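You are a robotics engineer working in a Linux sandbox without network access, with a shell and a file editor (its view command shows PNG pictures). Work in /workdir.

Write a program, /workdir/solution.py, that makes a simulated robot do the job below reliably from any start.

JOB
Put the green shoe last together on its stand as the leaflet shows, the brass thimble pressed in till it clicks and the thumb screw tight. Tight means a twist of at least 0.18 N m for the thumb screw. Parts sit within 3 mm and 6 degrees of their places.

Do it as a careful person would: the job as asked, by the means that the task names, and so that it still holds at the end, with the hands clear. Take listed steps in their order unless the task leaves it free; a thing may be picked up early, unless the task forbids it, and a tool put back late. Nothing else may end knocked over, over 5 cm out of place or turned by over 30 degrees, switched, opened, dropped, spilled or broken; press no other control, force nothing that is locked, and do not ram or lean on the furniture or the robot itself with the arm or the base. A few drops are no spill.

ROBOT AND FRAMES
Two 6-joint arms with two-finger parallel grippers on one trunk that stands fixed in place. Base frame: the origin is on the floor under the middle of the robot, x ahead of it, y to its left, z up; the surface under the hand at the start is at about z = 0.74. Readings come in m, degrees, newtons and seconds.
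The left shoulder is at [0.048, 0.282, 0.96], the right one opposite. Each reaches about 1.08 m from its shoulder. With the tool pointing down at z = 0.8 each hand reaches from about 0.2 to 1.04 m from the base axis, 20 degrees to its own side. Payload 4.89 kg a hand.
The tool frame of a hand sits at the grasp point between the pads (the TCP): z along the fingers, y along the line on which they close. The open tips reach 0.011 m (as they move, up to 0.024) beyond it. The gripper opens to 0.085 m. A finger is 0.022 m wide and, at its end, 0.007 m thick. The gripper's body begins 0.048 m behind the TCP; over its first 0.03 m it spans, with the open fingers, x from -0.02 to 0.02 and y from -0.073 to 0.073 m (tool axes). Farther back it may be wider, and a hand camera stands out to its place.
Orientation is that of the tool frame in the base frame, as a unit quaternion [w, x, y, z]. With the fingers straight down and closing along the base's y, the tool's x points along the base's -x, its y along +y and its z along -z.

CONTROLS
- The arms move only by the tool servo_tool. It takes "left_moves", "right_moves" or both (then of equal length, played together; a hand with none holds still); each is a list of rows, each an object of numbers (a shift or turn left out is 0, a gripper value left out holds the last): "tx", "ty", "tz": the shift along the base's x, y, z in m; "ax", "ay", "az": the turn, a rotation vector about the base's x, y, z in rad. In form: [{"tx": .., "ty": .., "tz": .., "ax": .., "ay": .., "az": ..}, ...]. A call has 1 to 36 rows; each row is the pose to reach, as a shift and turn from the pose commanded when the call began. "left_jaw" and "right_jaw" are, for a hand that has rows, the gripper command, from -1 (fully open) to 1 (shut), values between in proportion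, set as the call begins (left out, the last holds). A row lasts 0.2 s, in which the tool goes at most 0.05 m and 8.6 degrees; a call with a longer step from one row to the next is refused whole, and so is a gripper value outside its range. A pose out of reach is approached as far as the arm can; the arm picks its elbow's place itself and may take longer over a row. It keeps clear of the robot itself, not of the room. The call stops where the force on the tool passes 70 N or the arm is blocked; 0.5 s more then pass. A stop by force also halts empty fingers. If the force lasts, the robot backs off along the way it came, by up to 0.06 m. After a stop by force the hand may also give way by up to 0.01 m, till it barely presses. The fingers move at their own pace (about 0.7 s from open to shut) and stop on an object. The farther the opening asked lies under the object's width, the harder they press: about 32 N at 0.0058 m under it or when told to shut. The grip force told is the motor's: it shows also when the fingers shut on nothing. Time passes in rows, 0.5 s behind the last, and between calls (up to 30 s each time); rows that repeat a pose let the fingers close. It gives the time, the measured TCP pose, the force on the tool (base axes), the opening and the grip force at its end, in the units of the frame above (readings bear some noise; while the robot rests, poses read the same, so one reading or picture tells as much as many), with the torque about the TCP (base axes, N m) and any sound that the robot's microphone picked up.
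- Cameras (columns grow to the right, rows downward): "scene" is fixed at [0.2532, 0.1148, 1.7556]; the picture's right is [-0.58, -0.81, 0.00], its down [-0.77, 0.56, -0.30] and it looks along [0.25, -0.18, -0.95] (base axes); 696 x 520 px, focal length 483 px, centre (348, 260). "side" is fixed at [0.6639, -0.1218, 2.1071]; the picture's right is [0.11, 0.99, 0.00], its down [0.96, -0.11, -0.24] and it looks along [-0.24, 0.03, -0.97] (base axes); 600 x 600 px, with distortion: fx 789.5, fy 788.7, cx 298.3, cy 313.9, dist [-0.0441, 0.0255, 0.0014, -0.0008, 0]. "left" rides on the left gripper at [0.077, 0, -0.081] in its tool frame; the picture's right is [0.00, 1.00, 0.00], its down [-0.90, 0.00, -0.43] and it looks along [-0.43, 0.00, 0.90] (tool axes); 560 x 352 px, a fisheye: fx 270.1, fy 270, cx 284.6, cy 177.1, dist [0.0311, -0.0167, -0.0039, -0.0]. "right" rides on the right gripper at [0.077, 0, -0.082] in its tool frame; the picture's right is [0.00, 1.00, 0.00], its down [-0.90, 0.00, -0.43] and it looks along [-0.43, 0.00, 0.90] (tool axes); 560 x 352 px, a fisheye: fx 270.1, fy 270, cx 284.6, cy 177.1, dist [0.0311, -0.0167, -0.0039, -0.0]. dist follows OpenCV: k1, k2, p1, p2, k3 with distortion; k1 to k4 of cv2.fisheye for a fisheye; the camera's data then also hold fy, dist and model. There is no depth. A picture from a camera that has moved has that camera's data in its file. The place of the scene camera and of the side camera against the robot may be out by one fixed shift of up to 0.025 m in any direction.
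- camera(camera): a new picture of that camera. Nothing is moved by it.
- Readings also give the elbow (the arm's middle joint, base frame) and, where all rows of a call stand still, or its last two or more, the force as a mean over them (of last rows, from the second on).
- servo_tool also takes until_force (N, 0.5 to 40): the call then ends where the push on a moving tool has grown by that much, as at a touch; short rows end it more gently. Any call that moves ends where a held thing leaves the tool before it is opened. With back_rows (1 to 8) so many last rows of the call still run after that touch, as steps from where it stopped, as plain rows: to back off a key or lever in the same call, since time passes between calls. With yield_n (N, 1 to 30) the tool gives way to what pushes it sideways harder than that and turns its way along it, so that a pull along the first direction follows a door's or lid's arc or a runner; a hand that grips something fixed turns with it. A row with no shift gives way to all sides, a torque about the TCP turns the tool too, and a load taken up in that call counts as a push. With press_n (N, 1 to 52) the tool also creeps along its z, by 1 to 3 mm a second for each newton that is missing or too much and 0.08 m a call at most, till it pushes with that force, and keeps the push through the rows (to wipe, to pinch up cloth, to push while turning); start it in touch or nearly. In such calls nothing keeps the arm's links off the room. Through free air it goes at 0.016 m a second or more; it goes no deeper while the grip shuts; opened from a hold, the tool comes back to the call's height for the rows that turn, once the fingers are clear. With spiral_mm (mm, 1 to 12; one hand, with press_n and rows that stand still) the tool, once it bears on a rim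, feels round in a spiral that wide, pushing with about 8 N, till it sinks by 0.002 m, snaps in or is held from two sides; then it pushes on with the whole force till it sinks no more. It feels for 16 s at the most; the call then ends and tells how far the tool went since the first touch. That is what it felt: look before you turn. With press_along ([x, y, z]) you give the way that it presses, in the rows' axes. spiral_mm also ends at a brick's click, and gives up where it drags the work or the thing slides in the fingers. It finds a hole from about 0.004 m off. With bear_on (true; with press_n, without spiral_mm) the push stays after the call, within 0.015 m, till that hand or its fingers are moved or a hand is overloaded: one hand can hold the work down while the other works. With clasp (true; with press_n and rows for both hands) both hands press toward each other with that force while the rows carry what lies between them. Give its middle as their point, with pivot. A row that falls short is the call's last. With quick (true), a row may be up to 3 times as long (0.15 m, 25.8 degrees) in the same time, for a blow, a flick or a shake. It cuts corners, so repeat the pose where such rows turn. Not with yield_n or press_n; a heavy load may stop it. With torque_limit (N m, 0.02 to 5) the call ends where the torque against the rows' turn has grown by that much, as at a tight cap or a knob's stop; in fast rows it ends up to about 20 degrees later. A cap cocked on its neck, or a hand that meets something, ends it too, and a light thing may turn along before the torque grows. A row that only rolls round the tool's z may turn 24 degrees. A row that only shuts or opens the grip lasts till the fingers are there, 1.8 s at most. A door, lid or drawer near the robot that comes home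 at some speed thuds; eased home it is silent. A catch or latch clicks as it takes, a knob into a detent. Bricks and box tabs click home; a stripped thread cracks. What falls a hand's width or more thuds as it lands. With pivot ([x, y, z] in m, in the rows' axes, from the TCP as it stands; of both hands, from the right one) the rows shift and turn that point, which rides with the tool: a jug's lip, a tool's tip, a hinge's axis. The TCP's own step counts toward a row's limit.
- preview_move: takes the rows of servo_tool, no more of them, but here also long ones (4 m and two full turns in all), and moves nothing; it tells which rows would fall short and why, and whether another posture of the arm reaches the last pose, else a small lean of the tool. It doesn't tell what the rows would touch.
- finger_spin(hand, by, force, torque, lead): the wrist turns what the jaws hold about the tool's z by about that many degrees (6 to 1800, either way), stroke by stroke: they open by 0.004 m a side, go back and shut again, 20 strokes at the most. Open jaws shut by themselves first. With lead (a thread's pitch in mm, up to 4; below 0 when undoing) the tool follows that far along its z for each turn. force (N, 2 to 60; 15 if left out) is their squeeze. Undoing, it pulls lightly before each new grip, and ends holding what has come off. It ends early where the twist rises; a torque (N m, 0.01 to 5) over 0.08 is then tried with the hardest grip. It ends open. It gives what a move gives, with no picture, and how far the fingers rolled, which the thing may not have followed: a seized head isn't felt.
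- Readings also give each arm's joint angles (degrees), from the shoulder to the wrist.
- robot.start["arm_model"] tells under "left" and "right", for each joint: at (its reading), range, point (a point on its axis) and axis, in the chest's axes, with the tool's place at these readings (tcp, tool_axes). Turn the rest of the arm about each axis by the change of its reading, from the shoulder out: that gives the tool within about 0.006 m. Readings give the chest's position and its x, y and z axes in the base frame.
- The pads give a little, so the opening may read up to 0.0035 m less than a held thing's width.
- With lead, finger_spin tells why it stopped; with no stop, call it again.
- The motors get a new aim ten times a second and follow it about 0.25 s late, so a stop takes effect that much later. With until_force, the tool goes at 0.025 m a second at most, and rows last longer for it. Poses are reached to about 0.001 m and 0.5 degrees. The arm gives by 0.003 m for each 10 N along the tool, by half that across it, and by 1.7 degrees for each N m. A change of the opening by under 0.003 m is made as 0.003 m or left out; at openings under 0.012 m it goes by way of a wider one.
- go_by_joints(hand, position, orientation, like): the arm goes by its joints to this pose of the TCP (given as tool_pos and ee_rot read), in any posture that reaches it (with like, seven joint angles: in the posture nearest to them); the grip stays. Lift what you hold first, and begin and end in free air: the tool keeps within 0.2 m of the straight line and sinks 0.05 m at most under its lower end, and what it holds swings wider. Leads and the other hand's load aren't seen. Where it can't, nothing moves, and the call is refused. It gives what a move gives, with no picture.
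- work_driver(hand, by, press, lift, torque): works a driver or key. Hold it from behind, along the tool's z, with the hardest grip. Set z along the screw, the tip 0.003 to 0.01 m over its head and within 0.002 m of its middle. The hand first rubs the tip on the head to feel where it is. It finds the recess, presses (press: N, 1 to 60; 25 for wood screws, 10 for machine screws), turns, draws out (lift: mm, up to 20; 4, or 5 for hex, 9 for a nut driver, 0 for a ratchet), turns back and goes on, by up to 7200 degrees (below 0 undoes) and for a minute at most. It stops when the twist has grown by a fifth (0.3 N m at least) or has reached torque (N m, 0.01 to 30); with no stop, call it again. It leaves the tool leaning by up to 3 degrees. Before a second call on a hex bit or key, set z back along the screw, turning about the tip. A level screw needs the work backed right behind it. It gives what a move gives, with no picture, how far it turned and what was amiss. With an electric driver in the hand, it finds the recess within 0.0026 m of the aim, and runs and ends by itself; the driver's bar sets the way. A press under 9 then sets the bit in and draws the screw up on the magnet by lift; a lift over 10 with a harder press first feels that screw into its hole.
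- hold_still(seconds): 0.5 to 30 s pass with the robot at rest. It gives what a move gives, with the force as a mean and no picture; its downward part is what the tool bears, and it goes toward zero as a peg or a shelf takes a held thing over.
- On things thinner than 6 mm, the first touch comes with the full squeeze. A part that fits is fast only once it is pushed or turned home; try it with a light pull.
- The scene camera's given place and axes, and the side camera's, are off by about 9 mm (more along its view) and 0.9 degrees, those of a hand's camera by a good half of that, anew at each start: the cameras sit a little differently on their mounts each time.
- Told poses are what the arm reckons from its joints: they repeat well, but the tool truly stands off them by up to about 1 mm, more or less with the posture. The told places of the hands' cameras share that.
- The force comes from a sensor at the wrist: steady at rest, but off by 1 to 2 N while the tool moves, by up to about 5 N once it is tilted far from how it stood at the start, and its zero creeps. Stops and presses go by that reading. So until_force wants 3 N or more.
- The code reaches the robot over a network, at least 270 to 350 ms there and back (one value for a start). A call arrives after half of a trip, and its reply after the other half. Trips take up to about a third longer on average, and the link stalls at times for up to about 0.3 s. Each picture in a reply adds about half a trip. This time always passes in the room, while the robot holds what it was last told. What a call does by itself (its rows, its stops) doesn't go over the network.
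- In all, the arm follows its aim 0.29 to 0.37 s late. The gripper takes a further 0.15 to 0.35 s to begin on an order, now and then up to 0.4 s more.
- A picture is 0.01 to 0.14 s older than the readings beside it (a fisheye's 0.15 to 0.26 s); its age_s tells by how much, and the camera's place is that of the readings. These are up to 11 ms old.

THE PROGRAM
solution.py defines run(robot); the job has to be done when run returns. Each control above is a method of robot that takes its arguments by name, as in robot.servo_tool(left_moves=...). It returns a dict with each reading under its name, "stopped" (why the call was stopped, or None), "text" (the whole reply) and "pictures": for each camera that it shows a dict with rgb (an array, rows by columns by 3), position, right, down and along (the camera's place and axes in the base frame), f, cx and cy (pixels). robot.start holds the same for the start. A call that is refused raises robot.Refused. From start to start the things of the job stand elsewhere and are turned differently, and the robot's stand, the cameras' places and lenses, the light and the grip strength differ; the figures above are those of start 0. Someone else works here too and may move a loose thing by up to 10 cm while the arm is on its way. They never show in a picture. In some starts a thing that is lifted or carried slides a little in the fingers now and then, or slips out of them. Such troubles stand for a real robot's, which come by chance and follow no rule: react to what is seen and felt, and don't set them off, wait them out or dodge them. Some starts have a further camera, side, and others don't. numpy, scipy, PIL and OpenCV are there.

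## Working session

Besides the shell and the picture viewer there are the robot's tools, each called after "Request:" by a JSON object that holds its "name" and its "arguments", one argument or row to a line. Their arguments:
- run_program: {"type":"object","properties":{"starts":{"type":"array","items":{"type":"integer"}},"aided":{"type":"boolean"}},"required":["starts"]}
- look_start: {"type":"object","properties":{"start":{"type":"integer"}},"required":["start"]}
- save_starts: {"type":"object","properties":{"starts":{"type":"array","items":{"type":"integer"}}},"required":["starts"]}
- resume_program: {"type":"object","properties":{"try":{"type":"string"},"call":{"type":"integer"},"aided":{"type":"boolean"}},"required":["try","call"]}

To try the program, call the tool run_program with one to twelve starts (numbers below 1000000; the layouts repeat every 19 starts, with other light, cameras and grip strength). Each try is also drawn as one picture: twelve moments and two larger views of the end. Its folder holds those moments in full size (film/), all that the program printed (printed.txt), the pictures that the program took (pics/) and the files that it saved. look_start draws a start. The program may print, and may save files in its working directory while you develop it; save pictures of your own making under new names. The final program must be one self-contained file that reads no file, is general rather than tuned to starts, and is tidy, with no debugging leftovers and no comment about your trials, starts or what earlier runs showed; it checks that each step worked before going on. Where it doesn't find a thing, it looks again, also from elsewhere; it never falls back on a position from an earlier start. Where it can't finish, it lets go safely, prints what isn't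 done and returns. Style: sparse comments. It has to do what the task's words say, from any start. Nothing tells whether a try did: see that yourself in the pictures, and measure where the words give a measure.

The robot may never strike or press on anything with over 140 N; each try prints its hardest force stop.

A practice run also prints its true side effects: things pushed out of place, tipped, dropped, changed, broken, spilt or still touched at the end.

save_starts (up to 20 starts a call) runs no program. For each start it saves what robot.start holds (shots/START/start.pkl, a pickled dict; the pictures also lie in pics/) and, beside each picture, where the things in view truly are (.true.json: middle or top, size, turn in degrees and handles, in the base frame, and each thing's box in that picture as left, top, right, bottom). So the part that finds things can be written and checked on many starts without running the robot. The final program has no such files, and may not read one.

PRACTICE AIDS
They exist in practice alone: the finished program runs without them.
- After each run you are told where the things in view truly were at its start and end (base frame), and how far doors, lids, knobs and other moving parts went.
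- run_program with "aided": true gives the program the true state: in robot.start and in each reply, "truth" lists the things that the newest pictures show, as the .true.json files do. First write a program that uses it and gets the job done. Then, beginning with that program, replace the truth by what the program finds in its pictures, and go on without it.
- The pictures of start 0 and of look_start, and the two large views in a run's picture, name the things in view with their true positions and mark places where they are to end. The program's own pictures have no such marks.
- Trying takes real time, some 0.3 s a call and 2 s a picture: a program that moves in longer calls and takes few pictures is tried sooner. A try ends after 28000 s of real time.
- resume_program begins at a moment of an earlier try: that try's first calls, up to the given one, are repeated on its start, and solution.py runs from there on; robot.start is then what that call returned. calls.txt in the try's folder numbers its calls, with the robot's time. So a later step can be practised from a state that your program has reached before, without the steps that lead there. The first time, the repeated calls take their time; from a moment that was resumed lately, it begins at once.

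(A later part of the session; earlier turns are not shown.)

View /workdir/view/sc0.png

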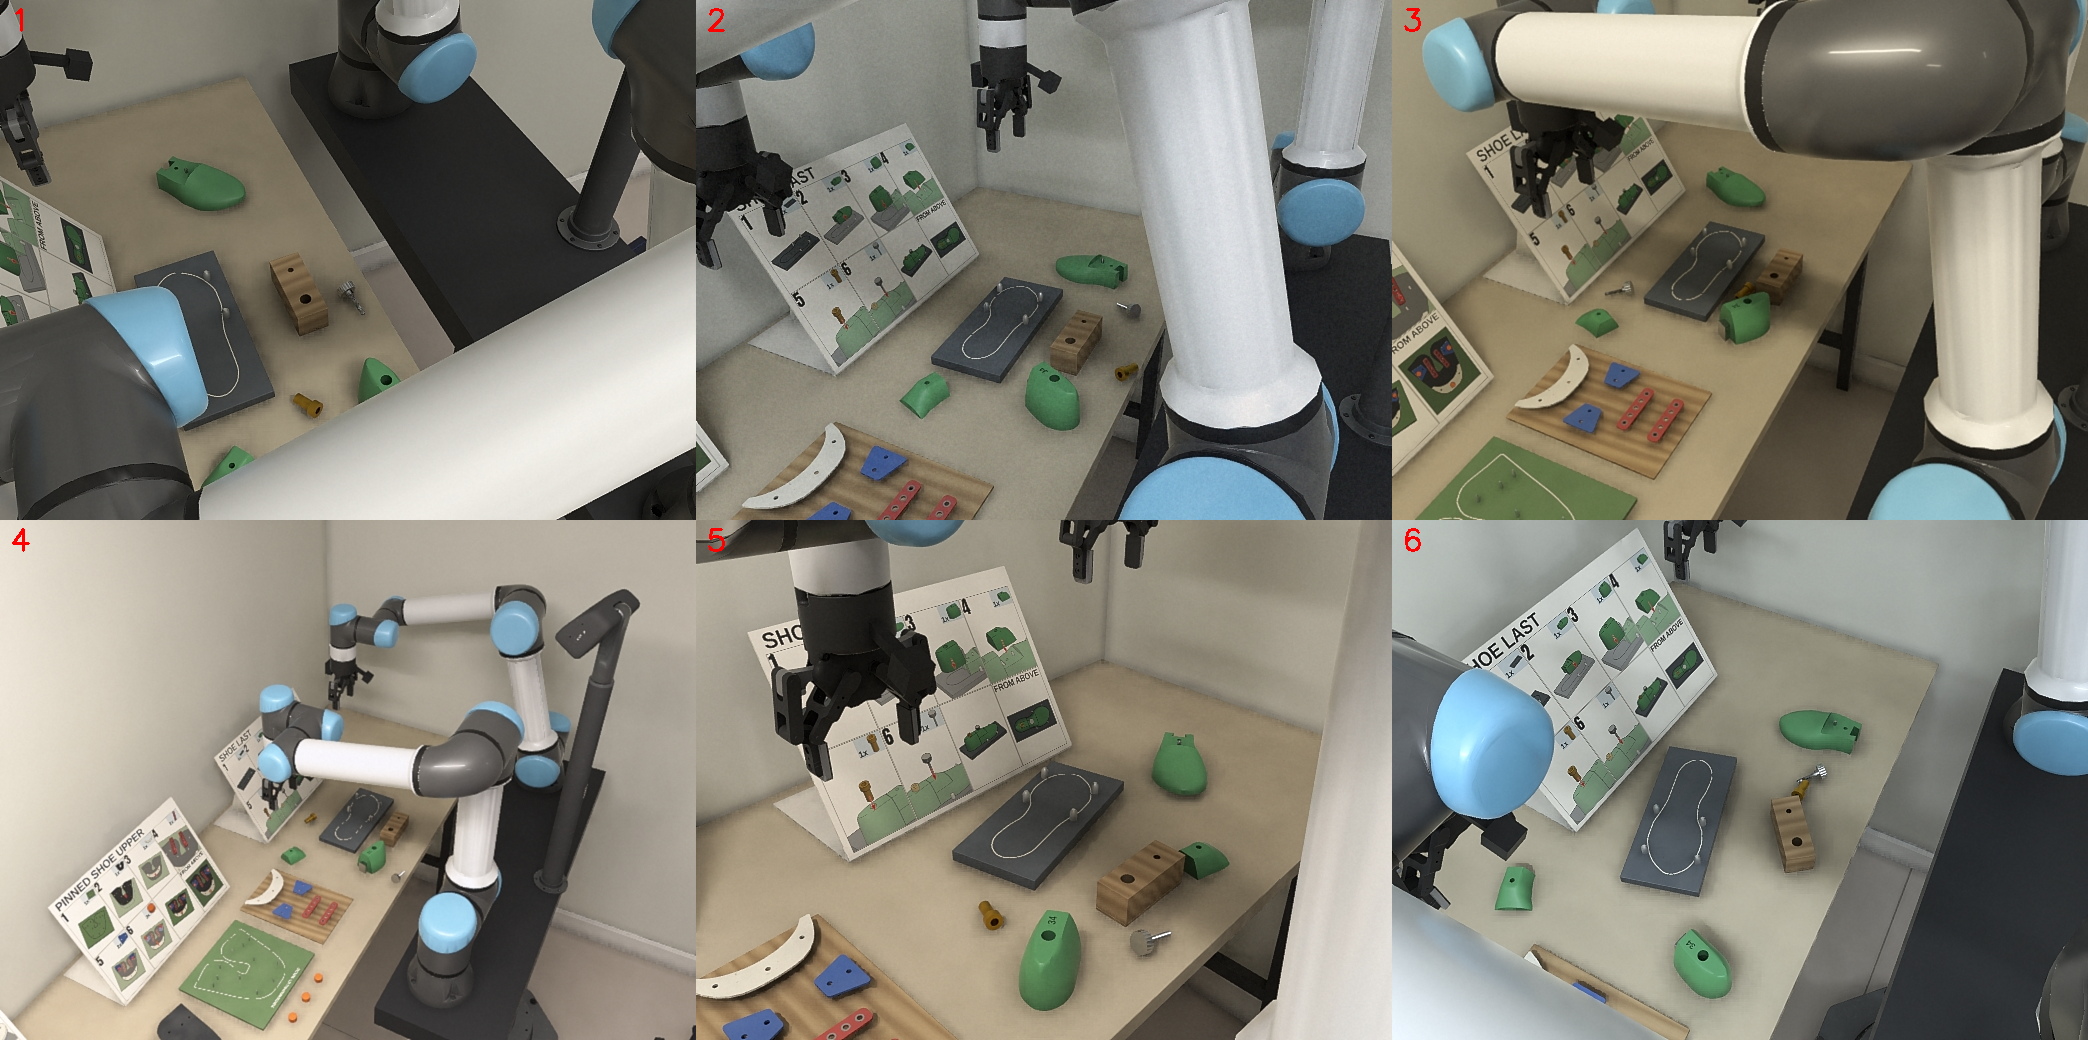

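View /workdir/view/sc1.png

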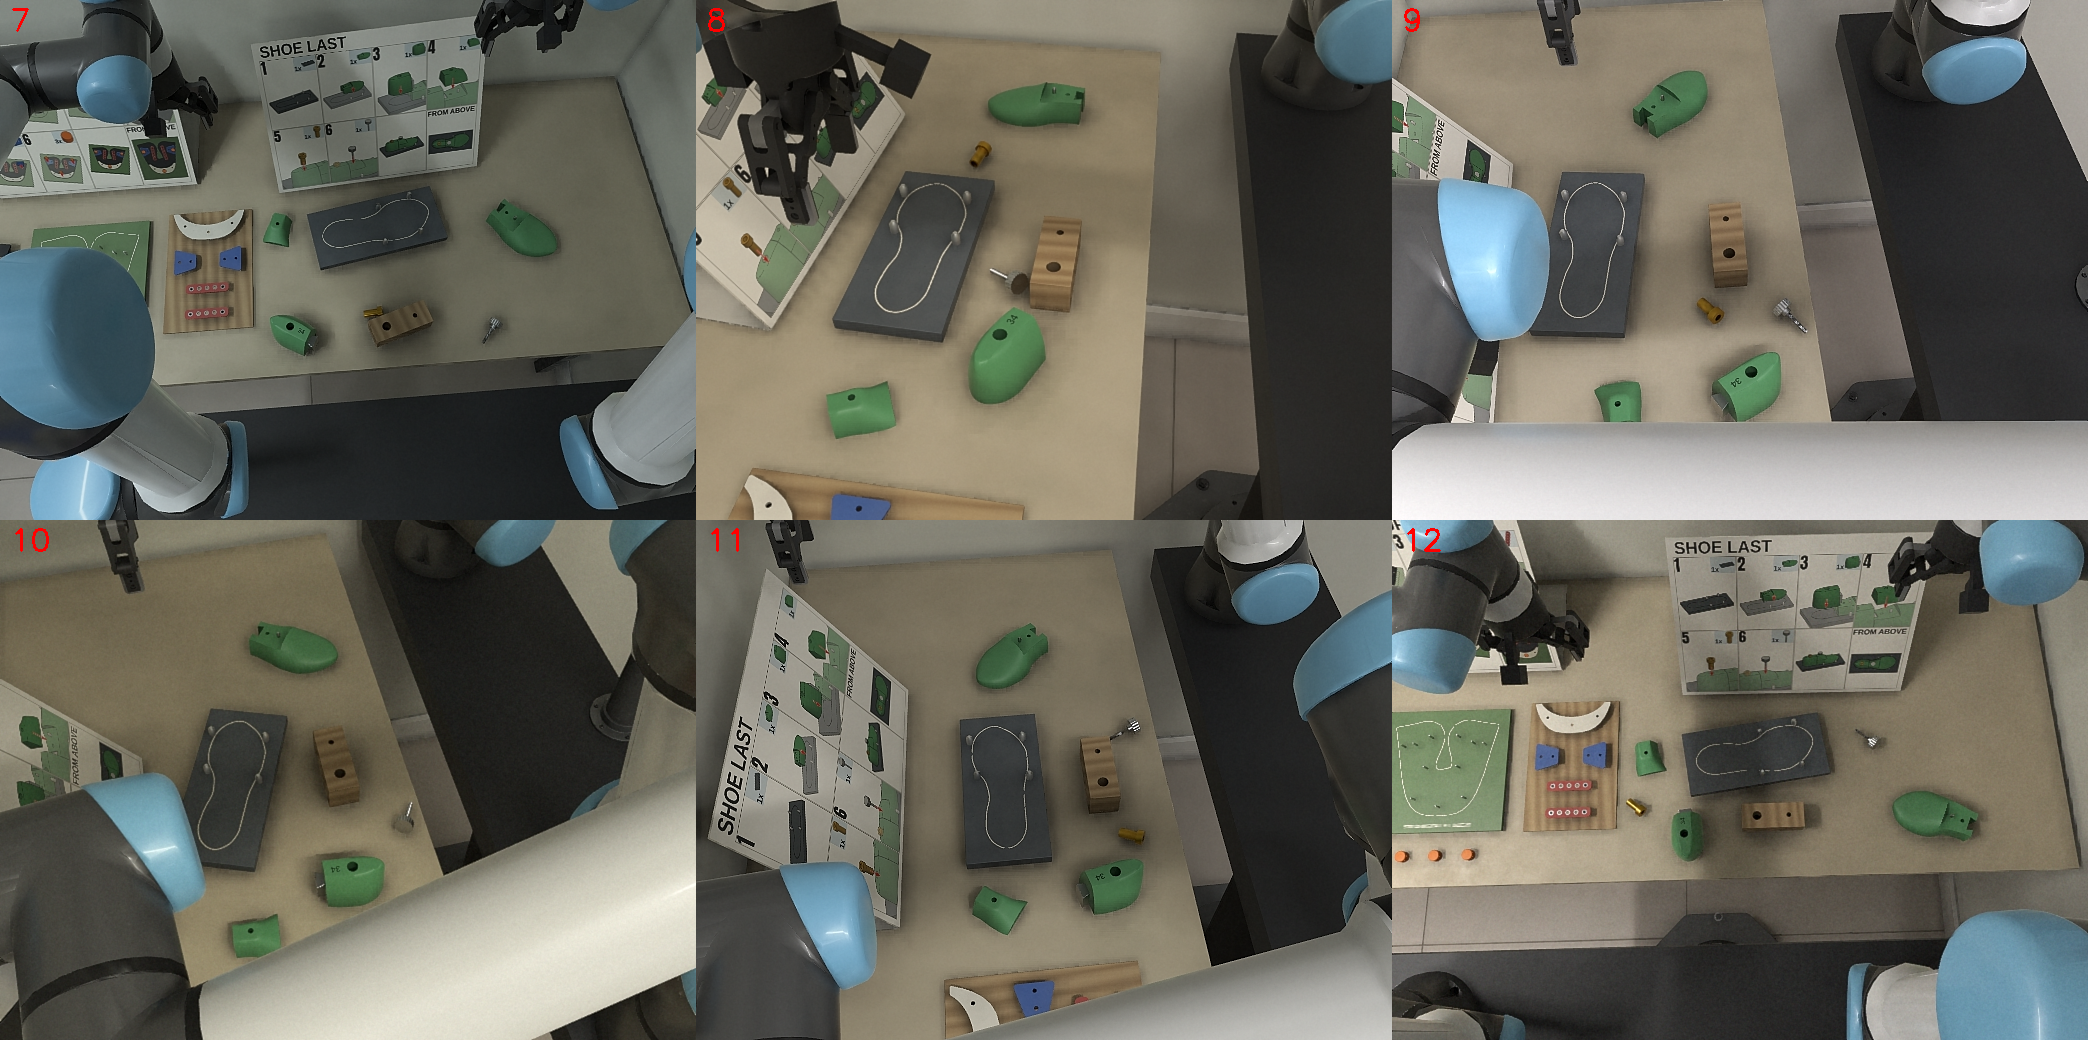

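View /workdir/view/sc2.png

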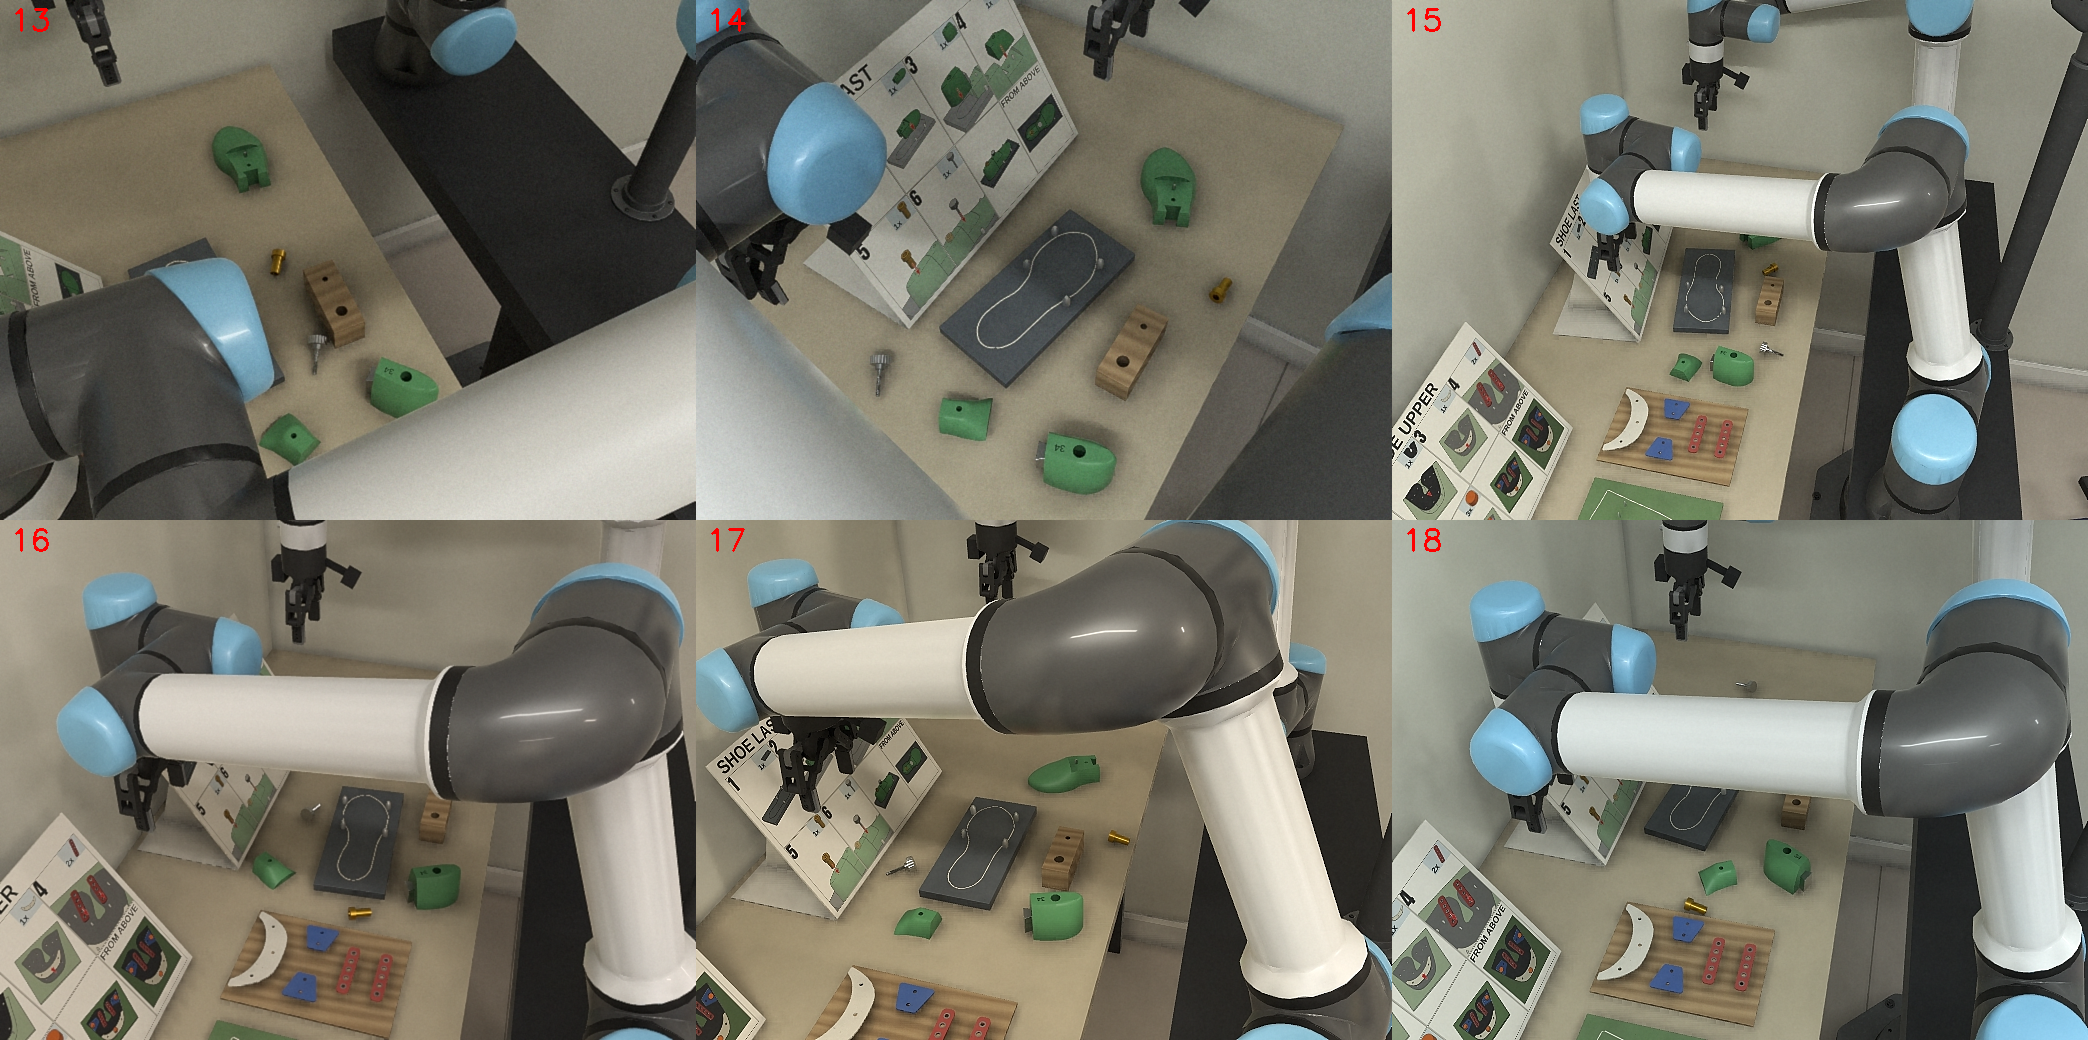

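Request:
{"name": "look_start", "arguments": {
  "start": 5
}}

```text
clock: 0.0
left_tool_pos: [0.5191, 0.2123, 0.9849]
left_ee_rot: [0.0, 0.0, 1.0, 0.0]
left_ft_force: [0.0, 0.0, 0.0]
left_moment: [0.0, 0.0, 0.0]
left_finger_gap: 0.0852
left_gripper_force: 0.1
left_joint angles: [8.9, 3.6, 0.0, 110.1, 113.7, 90.0, 9.0]
left_elbow: [0.085, 0.409, 1.3838]
right_tool_pos: [0.5408, -0.1487, 1.0783]
right_ee_rot: [0.0, -0.001, 1.0, 0.0]
right_ft_force: [0.0, 0.0, 0.0]
right_moment: [0.0, 0.0, 0.0]
right_finger_gap: 0.0852
right_gripper_force: 0.0
right_joint angles: [15.4, 6.5, 0.0, 92.5, 99.1, 90.0, 15.3]
right_elbow: [0.1051, -0.4001, 1.3818]
chest position: [-0.0001, -0.0, 0.96]
chest axes: [[1.0, 0.0, 0.0], [0.0, 1.0, 0.0], [0.0, 0.0, 1.0]]
pictures: runs/002_start5/pics/000_scene.png, runs/002_start5/pics/000_right.png, runs/002_start5/pics/000_left.png, runs/002_start5/pics/000_side.png
```

```bash
cd /workdir; python3 -c "
import json,pickle,glob
for s in range(19):
    d=pickle.load(open(f'shots/{s}/start.pkl','rb'))
    for c in ('scene','side','left','right'):
        p=d['pictures'][c]; print(s,c,p['rgb'].shape,p['position'],p['along'],p['f'],p['cx'],p['cy'],p.get('dist'))
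" | awk 'NR<=12 || /side/'
python3 -c "
import cv2,numpy as np
ims=[cv2.imread(f'/workdir/shots/{s}/pics/000_side.png') for s in range(1,13)]
ims=[cv2.resize(i,(500,500)) for i in ims]
cv2.imwrite(f'/workdir/view/sd.png',np.vstack([np.hstack(ims[:4]),np.hstack(ims[4:8]),np.hstack(ims[8:])]))
"
```

```text
0 scene (520, 696, 3) [0.2532 0.1148 1.7556] [ 0.2475 -0.1775 -0.9525] 483.4 348.0 260.0 None
0 side (600, 600, 3) [ 0.6639 -0.1218  2.1071] [-0.2393  0.0262 -0.9706] 789.5 298.3 313.9 [-0.0441  0.0255  0.0014 -0.0008  0.    ]
0 left (352, 560, 3) [0.5432 0.2366 1.0712] [ 0.4307 -0.0015 -0.9025] 270.1 284.6 177.1 [ 0.0311 -0.0167 -0.0039 -0.    ]
0 right (352, 560, 3) [ 0.6271 -0.3966  1.0857] [ 4.282e-01  7.000e-04 -9.037e-01] 270.1 284.6 177.1 [ 0.0311 -0.0167 -0.0039 -0.    ]
1 scene (520, 696, 3) [0.5225 0.4909 1.573 ] [-0.2532 -0.5824 -0.7725] 714.3 348.0 260.0 None
1 side (600, 600, 3) [-0.0648  0.0176  2.085 ] [ 0.3517 -0.0464 -0.935 ] 789.5 298.3 313.9 [-0.0441  0.0255  0.0014 -0.0008  0.    ]
1 left (352, 560, 3) [0.5827 0.2597 1.0774] [ 4.299e-01  1.000e-04 -9.029e-01] 270.1 284.6 177.1 [ 0.0311 -0.0167 -0.0039 -0.    ]
1 right (352, 560, 3) [ 0.5172 -0.2479  1.0743] [ 0.4312  0.0011 -0.9023] 270.1 284.6 177.1 [ 0.0311 -0.0167 -0.0039 -0.    ]
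2 scene (520, 696, 3) [0.051  0.6631 1.3263] [ 0.3769 -0.7871 -0.4884] 577.7 348.0 260.0 None
2 side (600, 600, 3) [-0.1891  1.2796  1.6794] [ 0.3502 -0.7994 -0.4881] 789.5 298.3 313.9 [-0.0441  0.0255  0.0014 -0.0008  0.    ]
2 left (352, 560, 3) [0.5713 0.2472 1.086 ] [ 4.290e-01  5.000e-04 -9.032e-01] 270.1 284.6 177.1 [ 0.0311 -0.0167 -0.0039 -0.    ]
2 right (352, 560, 3) [ 0.4509 -0.1898  1.1081] [ 0.4302  0.0014 -0.9027] 270.1 284.6 177.1 [ 0.0311 -0.0167 -0.0039 -0.    ]
3 side (600, 600, 3) [0.4495 1.2163 1.7623] [ 0.0063 -0.8182 -0.5749] 789.5 298.3 313.9 [-0.0441  0.0255  0.0014 -0.0008  0.    ]
4 side (600, 600, 3) [0.2401 0.0998 1.6972] [ 0.2395 -0.0827 -0.9674] 581.0 298.3 313.9 [-0.0441  0.0255  0.0014 -0.0008  0.    ]
5 side (600, 600, 3) [-0.5864  1.4101  1.9028] [ 0.5232 -0.673  -0.5228] 789.5 298.3 313.9 [-0.0441  0.0255  0.0014 -0.0008  0.    ]
6 side (600, 600, 3) [-0.151   1.1301  1.7638] [ 0.4207 -0.7174 -0.5553] 789.5 298.3 313.9 [-0.0441  0.0255  0.0014 -0.0008  0.    ]
7 side (600, 600, 3) [0.6273 0.3099 2.0449] [-0.2091 -0.2401 -0.948 ] 789.5 298.3 313.9 [-0.0441  0.0255  0.0014 -0.0008  0.    ]
8 side (600, 600, 3) [-0.0281  0.0032  1.9535] [ 0.3951 -0.0757 -0.9155] 789.5 298.3 313.9 [-0.0441  0.0255  0.0014 -0.0008  0.    ]
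9 side (600, 600, 3) [ 0.0332 -0.0068  2.0546] [ 0.3045 -0.062  -0.9505] 789.5 298.3 313.9 [-0.0441  0.0255  0.0014 -0.0008  0.    ]
10 side (600, 600, 3) [0.0628 0.0062 1.7439] [ 0.3652  0.013  -0.9308] 640.0 298.3 313.9 [-0.0441  0.0255  0.0014 -0.0008  0.    ]
11 side (600, 600, 3) [0.0047 0.1744 2.1271] [ 0.3132 -0.1943 -0.9296] 789.5 298.3 313.9 [-0.0441  0.0255  0.0014 -0.0008  0.    ]
12 side (600, 600, 3) [ 0.7045 -0.0235  2.0528] [-0.2659 -0.0725 -0.9613] 789.5 298.3 313.9 [-0.0441  0.0255  0.0014 -0.0008  0.    ]
13 side (600, 600, 3) [ 0.0688 -0.1301  1.7368] [ 0.3965  0.0375 -0.9173] 701.2 298.3 313.9 [-0.0441  0.0255  0.0014 -0.0008  0.    ]
14 side (600, 600, 3) [-0.355   0.8952  1.8868] [ 0.458  -0.6051 -0.6512] 789.5 298.3 313.9 [-0.0441  0.0255  0.0014 -0.0008  0.    ]
15 side (600, 600, 3) [0.2156 0.1609 1.6249] [ 0.2249 -0.3225 -0.9195] 560.8 298.3 313.9 [-0.0441  0.0255  0.0014 -0.0008  0.    ]
16 side (600, 600, 3) [-0.4352  1.7163  1.527 ] [ 0.4129 -0.8607 -0.298 ] 789.5 298.3 313.9 [-0.0441  0.0255  0.0014 -0.0008  0.    ]
17 side (600, 600, 3) [-0.6263  1.2352  2.0683] [ 0.5092 -0.6626 -0.5493] 789.5 298.3 313.9 [-0.0441  0.0255  0.0014 -0.0008  0.    ]
18 side (600, 600, 3) [0.0356 1.0077 1.1426] [ 0.4125 -0.8873 -0.2061] 789.5 298.3 313.9 [-0.0441  0.0255  0.0014 -0.0008  0.    ]
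```

View /workdir/runs/002_start5/pics/000_scene.png

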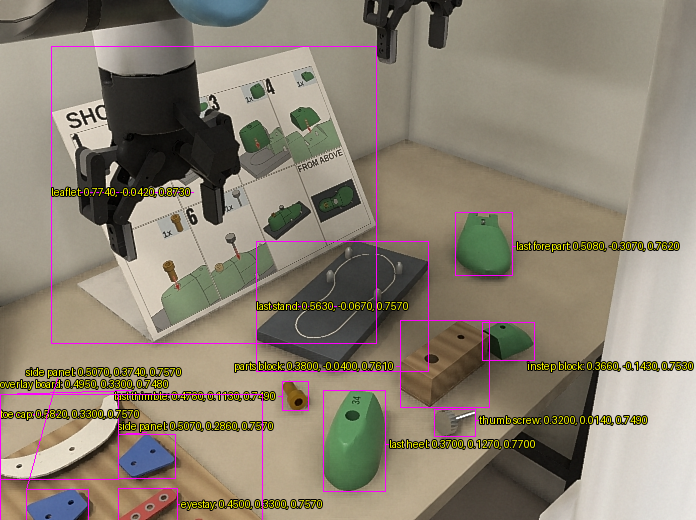

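```bash
cd /workdir; mkdir -p dev; cat > dev/base.py <<'EOF'
import numpy as np, cv2, pickle, time, os
from scipy.spatial.transform import Rotation as Rot

def quat_R(q):
    return Rot.from_quat([q[1], q[2], q[3], q[0]]).as_matrix()

def Rz(deg): return Rot.from_euler('z', deg, degrees=True).as_matrix()
def Ry(deg): return Rot.from_euler('y', deg, degrees=True).as_matrix()
def Rx(deg): return Rot.from_euler('x', deg, degrees=True).as_matrix()
DOWN = np.diag([-1., 1., -1.])
def tool(yaw=0, pitch=0):
    return Rz(yaw) @ Ry(-pitch) @ DOWN

class Bot:
    def __init__(s, robot):
        s.r = robot; s.last = robot.start; s.n = 0
    def pose(s, h):
        return np.array(s.last[h + '_tool_pos']), quat_R(s.last[h + '_ee_rot'])
    def move(s, h, p=None, R=None, jaw=None, step=0.04, turn=8, hold=1, **kw):
        p0, R0 = s.pose(h)
        p = p0 if p is None else np.array(p, float)
        R = R0 if R is None else R
        d = p - p0; w = Rot.from_matrix(R @ R0.T).as_rotvec()
        n = max(1, int(np.ceil(max(np.linalg.norm(d) / step, np.degrees(np.linalg.norm(w)) / turn))))
        rows = [dict(zip(('tx','ty','tz','ax','ay','az'), map(float, np.r_[d, w] * min(1, (i + 1) / n)))) for i in range(n + hold)]
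        if len(rows) > 36:
            s.move(h, p0 + d / 2, Rot.from_rotvec(w / 2).as_matrix() @ R0, jaw, step, turn, 0, **kw)
            return s.move(h, p, R, jaw, step, turn, hold, **kw)
        a = {h + '_moves': rows}
        if jaw is not None: a[h + '_jaw'] = jaw
        s.last = s.r.servo_tool(**a, **kw)
        if s.last['stopped']: print('STOP', s.last['stopped'])
        return s.last
    def pic(s, cam, name):
        r = s.r.camera(camera=cam)
        p = r['pictures'][cam]
        pickle.dump(dict(pic=p, last={k: v for k, v in s.last.items() if k != 'pictures'}, truth=r.get('truth')), open(f'{name}.pkl', 'wb'))
        return p
    def cam_to(s, h, c, R):
        return s.move(h, np.array(c) - R @ [0.077, 0, -0.081], R)
EOF
cat > dev/e1.py <<'EOF'

def run(robot):
    print(os.getcwd(), os.listdir('.'))
    b = Bot(robot)
    h = 'right'
    r = b.move(h, [0.5, -0.3, 1.03], tool())
    print(r['text']); print(r.keys(), list(r['pictures']))
    r = robot.camera(camera='right'); print(r['text'], r.keys())
    for i, (y, z, x) in enumerate([(-0.05, 0.99, 0.52), (-0.17, 0.985, 0.60), (-0.05, 0.985, 0.60), (0.06, 0.985, 0.60), (0.06, 0.88, 0.55), (-0.05, 0.88, 0.55), (-0.17, 0.88, 0.55)]):
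        b.cam_to(h, [x, y, z], tool(0, 30))
        b.pic(h, f'leaf{i}')
EOF
cat dev/base.py dev/e1.py > solution.py
```

```text
(no output)
```

Request:
{"name": "run_program", "arguments": {
  "starts": [0],
  "aided": true
}}

```text
start 0: the program ran to its end; ended at 21 s after 16 calls; force stops 0; side effects: none; picture: runs/003_start0/film.png
truly, at the start (base frame, m): last stand middle [0.543, -0.076, 0.757], turned 170.0 degrees; last forepart middle [0.394, -0.321, 0.762], turned 54.0 degrees; last heel middle [0.381, 0.085, 0.77], turned 62.0 degrees; instep block middle [0.343, 0.189, 0.753], turned -136.0 degrees; last thimble middle [0.33, -0.127, 0.749], turned -171.0 degrees; thumb screw middle [0.482, 0.125, 0.749], turned -180.0 degrees; toe cap middle [0.582, 0.33, 0.757], turned -90.0 degrees; side panel middle [0.507, 0.286, 0.757], turned -90.0 degrees; overlay board middle [0.495, 0.33, 0.748], turned -90.0 degrees; side panel middle [0.507, 0.374, 0.757], turned 90.0 degrees; eyestay middle [0.45, 0.33, 0.757], turned 0.0 degrees; eyestay middle [0.4, 0.33, 0.757], turned 0.0 degrees; leaflet middle [0.763, -0.048, 0.873], turned -93.0 degrees; leaflet middle [0.784, 0.57, 0.873], turned -90.0 degrees; stitching pallet middle [0.49, 0.57, 0.752], turned -90.0 degrees; parts block middle [0.38, -0.04, 0.761], turned -90.0 degrees
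truly, at the end (base frame, m): last stand middle [0.543, -0.076, 0.757], turned 170.0 degrees; last forepart middle [0.394, -0.321, 0.762], turned 54.0 degrees; last heel middle [0.381, 0.085, 0.77], turned 62.0 degrees; instep block middle [0.343, 0.189, 0.753], turned -136.0 degrees; last thimble middle [0.33, -0.127, 0.749], turned -171.0 degrees; thumb screw middle [0.482, 0.125, 0.749], turned -180.0 degrees; leaflet middle [0.763, -0.048, 0.873], turned -93.0 degrees; toe cap middle [0.582, 0.33, 0.757], turned -90.0 degrees; side panel middle [0.507, 0.286, 0.757], turned -90.0 degrees; overlay board middle [0.495, 0.33, 0.748], turned -90.0 degrees; side panel middle [0.507, 0.374, 0.757], turned 90.0 degrees; eyestay middle [0.45, 0.33, 0.757], turned 0.0 degrees; parts block middle [0.38, -0.04, 0.761], turned -90.0 degrees; eyestay middle [0.4, 0.33, 0.757], turned 0.0 degrees; leaflet middle [0.784, 0.57, 0.873], turned -90.0 degrees; stitching pallet middle [0.49, 0.57, 0.752], turned -90.0 degrees
/workdir/runs/003_start0 ['.link', 'solution.py', 'printed.txt', 'pics']
clock: 2.3
left_tool_pos: [0.6202, 0.2371, 0.9902]
left_ee_rot: [0.001, 0.003, 1.0, 0.0]
left_ft_force: [-0.1, 0.5, 0.8]
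left_moment: [-0.07, -0.01, -0.01]
left_finger_gap: 0.085
left_gripper_force: 0.1
left_joint angles: [4.9, 14.6, 0.0, 96.2, 110.9, 90.0, 4.6]
left_elbow: [0.1661, 0.404, 1.371]
right_tool_pos: [0.4998, -0.3, 1.0302]
right_ee_rot: [0.0, 0.001, 1.0, 0.0]
right_ft_force: [0.5, -0.2, -0.2]
right_moment: [0.03, 0.06, -0.01]
right_finger_gap: 0.085
right_gripper_force: 0.0
right_joint angles: [-1.8, -5.5, 0.0, 111.9, 106.4, 90.0, -1.7]
right_elbow: [0.0198, -0.4121, 1.3831]
right joints allow a turn about the tool's z of: [170.0, -170.0]
chest position: [-0.0, -0.0002, 0.96]
chest axes: [[1.0, -0.0001, -0.0001], [0.0001, 1.0, 0.0], [0.0001, 0.0, 1.0]]
dict_keys(['stopped', 'text', 'clock', 'left_tool_pos', 'left_ee_rot', 'left_ft_force', 'left_moment', 'left_finger_gap', 'left_gripper_force', 'left_joint angles', 'left_elbow', 'right_tool_pos', 'right_ee_rot', 'right_ft_force', 'right_moment', 'right_finger_gap', 'right_gripper_force', 'right_joint angles', 'right_elbow', "right joints allow a turn about the tool's z of", 'chest position', 'chest axes', 'truth', 'pictures']) []
taken dict_keys(['stopped', 'text', 'taken', 'truth', 'pictures'])
```

```bash
cd /workdir; ls -a runs/003_start0 runs/003_start0/*/; cat runs/003_start0/calls.txt | head; python3 -c "
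import pickle,cv2,numpy as np
ims=[pickle.load(open(f'runs/003_start0/leaf{i}.pkl','rb'))['pic']['rgb'][::-1,::-1,::-1] for i in range(7)]
ims=[cv2.resize(i,None,fx=1.7,fy=1.7,interpolation=cv2.INTER_CUBIC) for i in ims]
cv2.imwrite('view/a.png',np.vstack([np.hstack([ims[3],ims[1]]),np.hstack([ims[4],ims[6]])]))
"
```

```text
runs/003_start0:
.
..
calls.txt
film
film.png
leaf0.pkl
leaf1.pkl
leaf2.pkl
leaf3.pkl
leaf4.pkl
leaf5.pkl
leaf6.pkl
pics
printed.txt
solution.py

runs/003_start0/film/:
.
..
00_0s.png
01_0s.png
02_6s.png
03_6s.png
04_6s.png
05_11s.png
06_11s.png
07_16s.png
08_16s.png
09_16s.png
10_21s.png
11_21s.png

runs/003_start0/pics/:
.
..
000_left.json
000_left.png
000_right.json
000_right.png
000_scene.json
000_scene.png
000_side.json
000_side.png
002_right.json
002_right.png
005_right.json
005_right.png
007_right.json
007_right.png
010_right.json
010_right.png
012_right.json
012_right.png
014_right.json
014_right.png
017_right.json
017_right.png
019_right.json
019_right.png
1 2.3 s servo_tool
2 2.7 s camera
3 5.7 s servo_tool
4 6.0 s camera
5 8.2 s servo_tool
6 8.6 s camera
7 10.8 s servo_tool
8 11.2 s camera
9 13.2 s servo_tool
10 13.6 s camera
```

View /workdir/view/a.png

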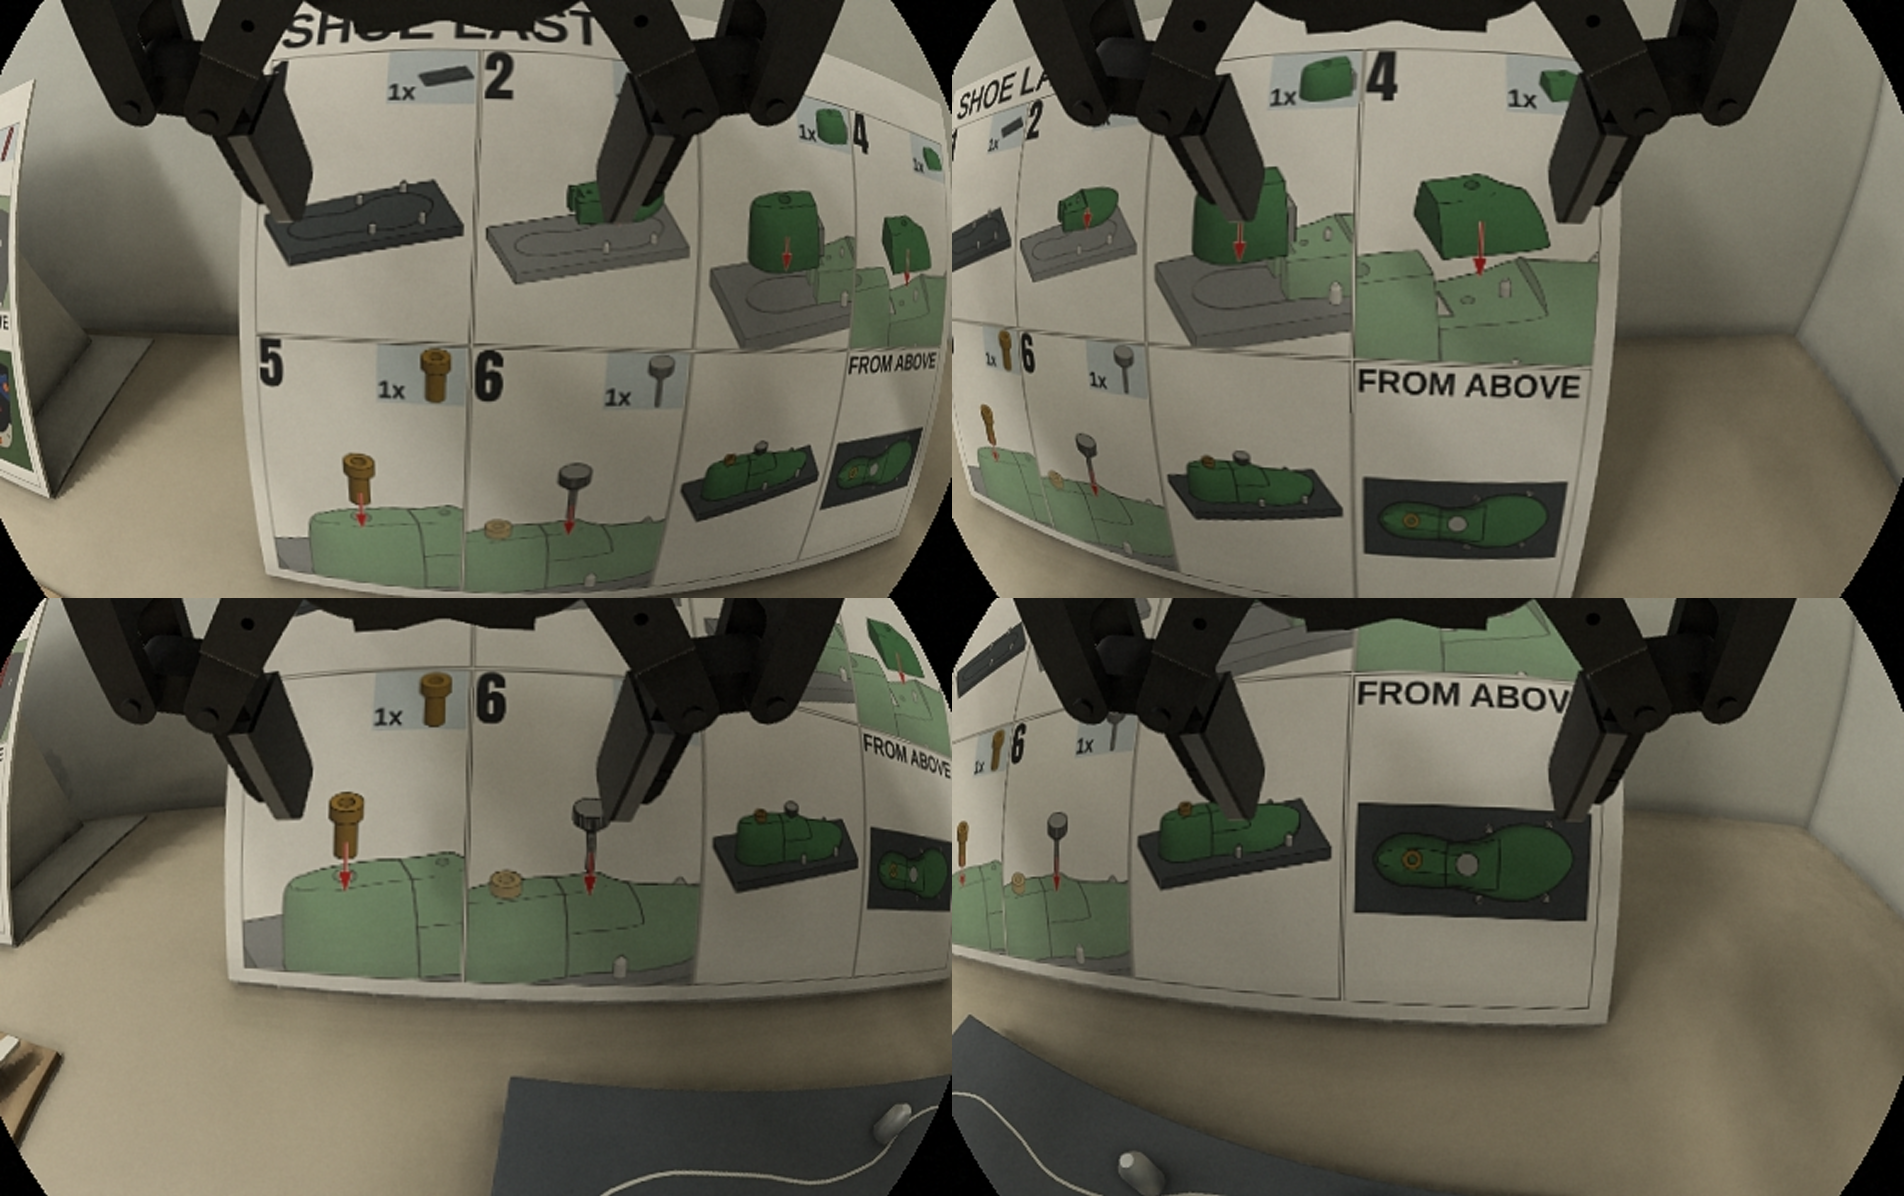

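```bash
cd /workdir; cat > dev/e2.py <<'EOF'

def look(b, h, target, dist, yaw, pitch):
    R = tool(yaw, pitch)
    along = R @ np.array([-0.43, 0, 0.903])
    c = np.array(target) - dist * along
    return b.cam_to(h, c, R)

def run(robot):
    b = Bot(robot)
    T = {t['name']: t for t in robot.start['truth']}
    b.move('left', [0.45, 0.35, 1.05], tool())
    h = 'right'
    b.move(h, [0.45, -0.36, 1.03], tool())
    def series(h, name, tgt, dist, views):
        for i, (yaw, pitch) in enumerate(views):
            look(b, h, tgt, dist, yaw, pitch)
            b.pic(h, f'{name}_{i}')
    series(h, 'fore', T['last forepart']['centre'], 0.17, [(0, -20), (0, 0), (-45, 25), (-115, 0), (-115, 25), (-150, 0), (-65,0), (0, 25), (65, 25), (65, 0), (65,-20), (120, 0), (155,20), (155,0), (80, 0)])
    b.move(h, [0.45, -0.36, 0.9], tool())
    series(h, 'screw', T['thumb screw']['centre'], 0.14, [(0, -20), (0, 0), (0, 20), (80, 0), (-80, 0), (0,0)])
    b.move(h, [0.45, -0.2, 0.95], tool())
    series(h, 'stand', [0.502, -0.113, 0.76], 0.25, [(0, -20), (0, 0), (60, 0), (90, -10), (90, 10), (0,0), (-60, 0), (-90, 0), (0,0)])
    series(h, 'pins', [0.51, -0.17, 0.76], 0.16, [(0, -20), (0, 0), (0,20), (90, 0), (90, 20), (0,0), (-90, 0), (0,0)])
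    series(h, 'block', [0.38, -0.14, 0.78], 0.15, [(0, -20), (0, 0), (0,20), (90, 0), (0,0)])
    b.move(h, [0.45, -0.4, 1.0], tool())
    h = 'left'
    series(h, 'heel', T['last heel']['centre'], 0.17, [(0, -20), (0, 0), (0,25), (-60, 0), (-90, 25), (-130, 0), (-160, 0), (-160, 20), (-80,0), (0,0), (60, 0), (90, 25), (140, 10), (70,0), (0,0)])
    series(h, 'instep', T['instep block']['centre'], 0.15, [(0, -20), (0, 0), (10,25), (-80, 0), (-80, 25), (-150, 0), (-80,0), (0,0), (60, 0), (100, 15), (150, 0), (70,0), (0,0)])
    series(h, 'thimble', T['last thimble']['centre'], 0.15, [(0, -20), (0, 0), (-40,10), (-125, 10), (-50,0), (50, 0), (0,0)])
EOF
cat dev/base.py dev/e2.py > solution.py
```

```text
(no output)
```

Request:
{"name": "run_program", "arguments": {
  "starts": [12],
  "aided": true
}}

```text
start 12: the program ran to its end; ended at 245 s after 161 calls; force stops 0; side effects: none; picture: runs/004_start12/film.png
truly, at the start (base frame, m): last stand middle [0.502, -0.113, 0.757], turned -172.0 degrees; last forepart middle [0.378, -0.429, 0.762], turned -25.0 degrees; last heel middle [0.352, 0.015, 0.77], turned -84.0 degrees; instep block middle [0.501, 0.086, 0.753], turned 101.0 degrees; last thimble middle [0.409, 0.109, 0.749], turned -37.0 degrees; thumb screw middle [0.53, -0.323, 0.749], turned -5.0 degrees; toe cap middle [0.582, 0.23, 0.757], turned -90.0 degrees; side panel middle [0.507, 0.186, 0.757], turned -90.0 degrees; side panel middle [0.507, 0.274, 0.757], turned 90.0 degrees; overlay board middle [0.495, 0.23, 0.748], turned -90.0 degrees; eyestay middle [0.45, 0.23, 0.757], turned 0.0 degrees; eyestay middle [0.4, 0.23, 0.757], turned 0.0 degrees; leaflet middle [0.721, -0.189, 0.873], turned -91.0 degrees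; leaflet middle [0.784, 0.47, 0.873], turned -90.0 degrees; stitching pallet middle [0.49, 0.47, 0.752], turned -90.0 degrees; clamp button middle [0.33, 0.41, 0.746], turned -90.0 degrees
truly, at the end (base frame, m): last stand middle [0.502, -0.113, 0.757], turned -172.0 degrees; last forepart middle [0.378, -0.429, 0.762], turned -25.0 degrees; last heel middle [0.352, 0.015, 0.77], turned -84.0 degrees; instep block middle [0.501, 0.086, 0.753], turned 101.0 degrees; last thimble middle [0.409, 0.109, 0.749], turned -37.0 degrees; thumb screw middle [0.53, -0.323, 0.749], turned -5.0 degrees; side panel middle [0.507, 0.186, 0.757], turned -90.0 degrees; eyestay middle [0.4, 0.23, 0.757], turned 0.0 degrees; eyestay middle [0.45, 0.23, 0.757], turned 0.0 degrees; overlay board middle [0.495, 0.23, 0.748], turned -90.0 degrees; side panel middle [0.507, 0.274, 0.757], turned 90.0 degrees; toe cap middle [0.582, 0.23, 0.757], turned -90.0 degrees; parts block middle [0.38, -0.14, 0.761], turned -90.0 degrees; clamp button middle [0.33, 0.41, 0.746], turned -90.0 degrees; stitching pallet middle [0.49, 0.47, 0.752], turned -90.0 degrees; leaflet middle [0.721, -0.189, 0.873], turned -91.0 degrees
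```

```bash
cd /workdir; cat > dev/mont.py <<'EOF'
import pickle,cv2,numpy as np,sys
def mont(ims,cols,out):
    h=max(i.shape[0] for i in ims); w=max(i.shape[1] for i in ims)
    ims=[np.pad(i,((0,h-i.shape[0]),(0,w-i.shape[1]),(0,0))) for i in ims]
    while len(ims)%cols: ims.append(np.zeros_like(ims[0]))
    cv2.imwrite(out,np.vstack([np.hstack(ims[i:i+cols]) for i in range(0,len(ims),cols)]))
def crop(run,name,idx,w,h,s):
    o=[]
    for i in idx:
        im=pickle.load(open(f'{run}/{name}_{i}.pkl','rb'))['pic']['rgb']
        c=im[max(0,177-h):177+h,285-w:285+w][::-1,::-1,::-1]
        c=np.clip(255*(c/255.)**0.75,0,255).astype(np.uint8)
        c=cv2.resize(c,None,fx=s,fy=s,interpolation=cv2.INTER_CUBIC)
        cv2.putText(c,f'{name}{i}',(5,20),0,0.6,(0,0,255),2); o.append(c)
    return o
EOF
python3 -c "
import sys; sys.path.insert(0,'dev')
from mont import *
r='runs/004_start12'
mont(crop(r,'fore',[0,2,4,6,7,8,10,12,13],130,110,2),3,'view/a.png')
mont(crop(r,'heel',[0,1,2,3,4,6,7,10,11,12],100,90,2)+crop(r,'instep',[0,2,3,4,9,10],67,60,3),4,'view/b.png')
"
```

```text
(no output)
```

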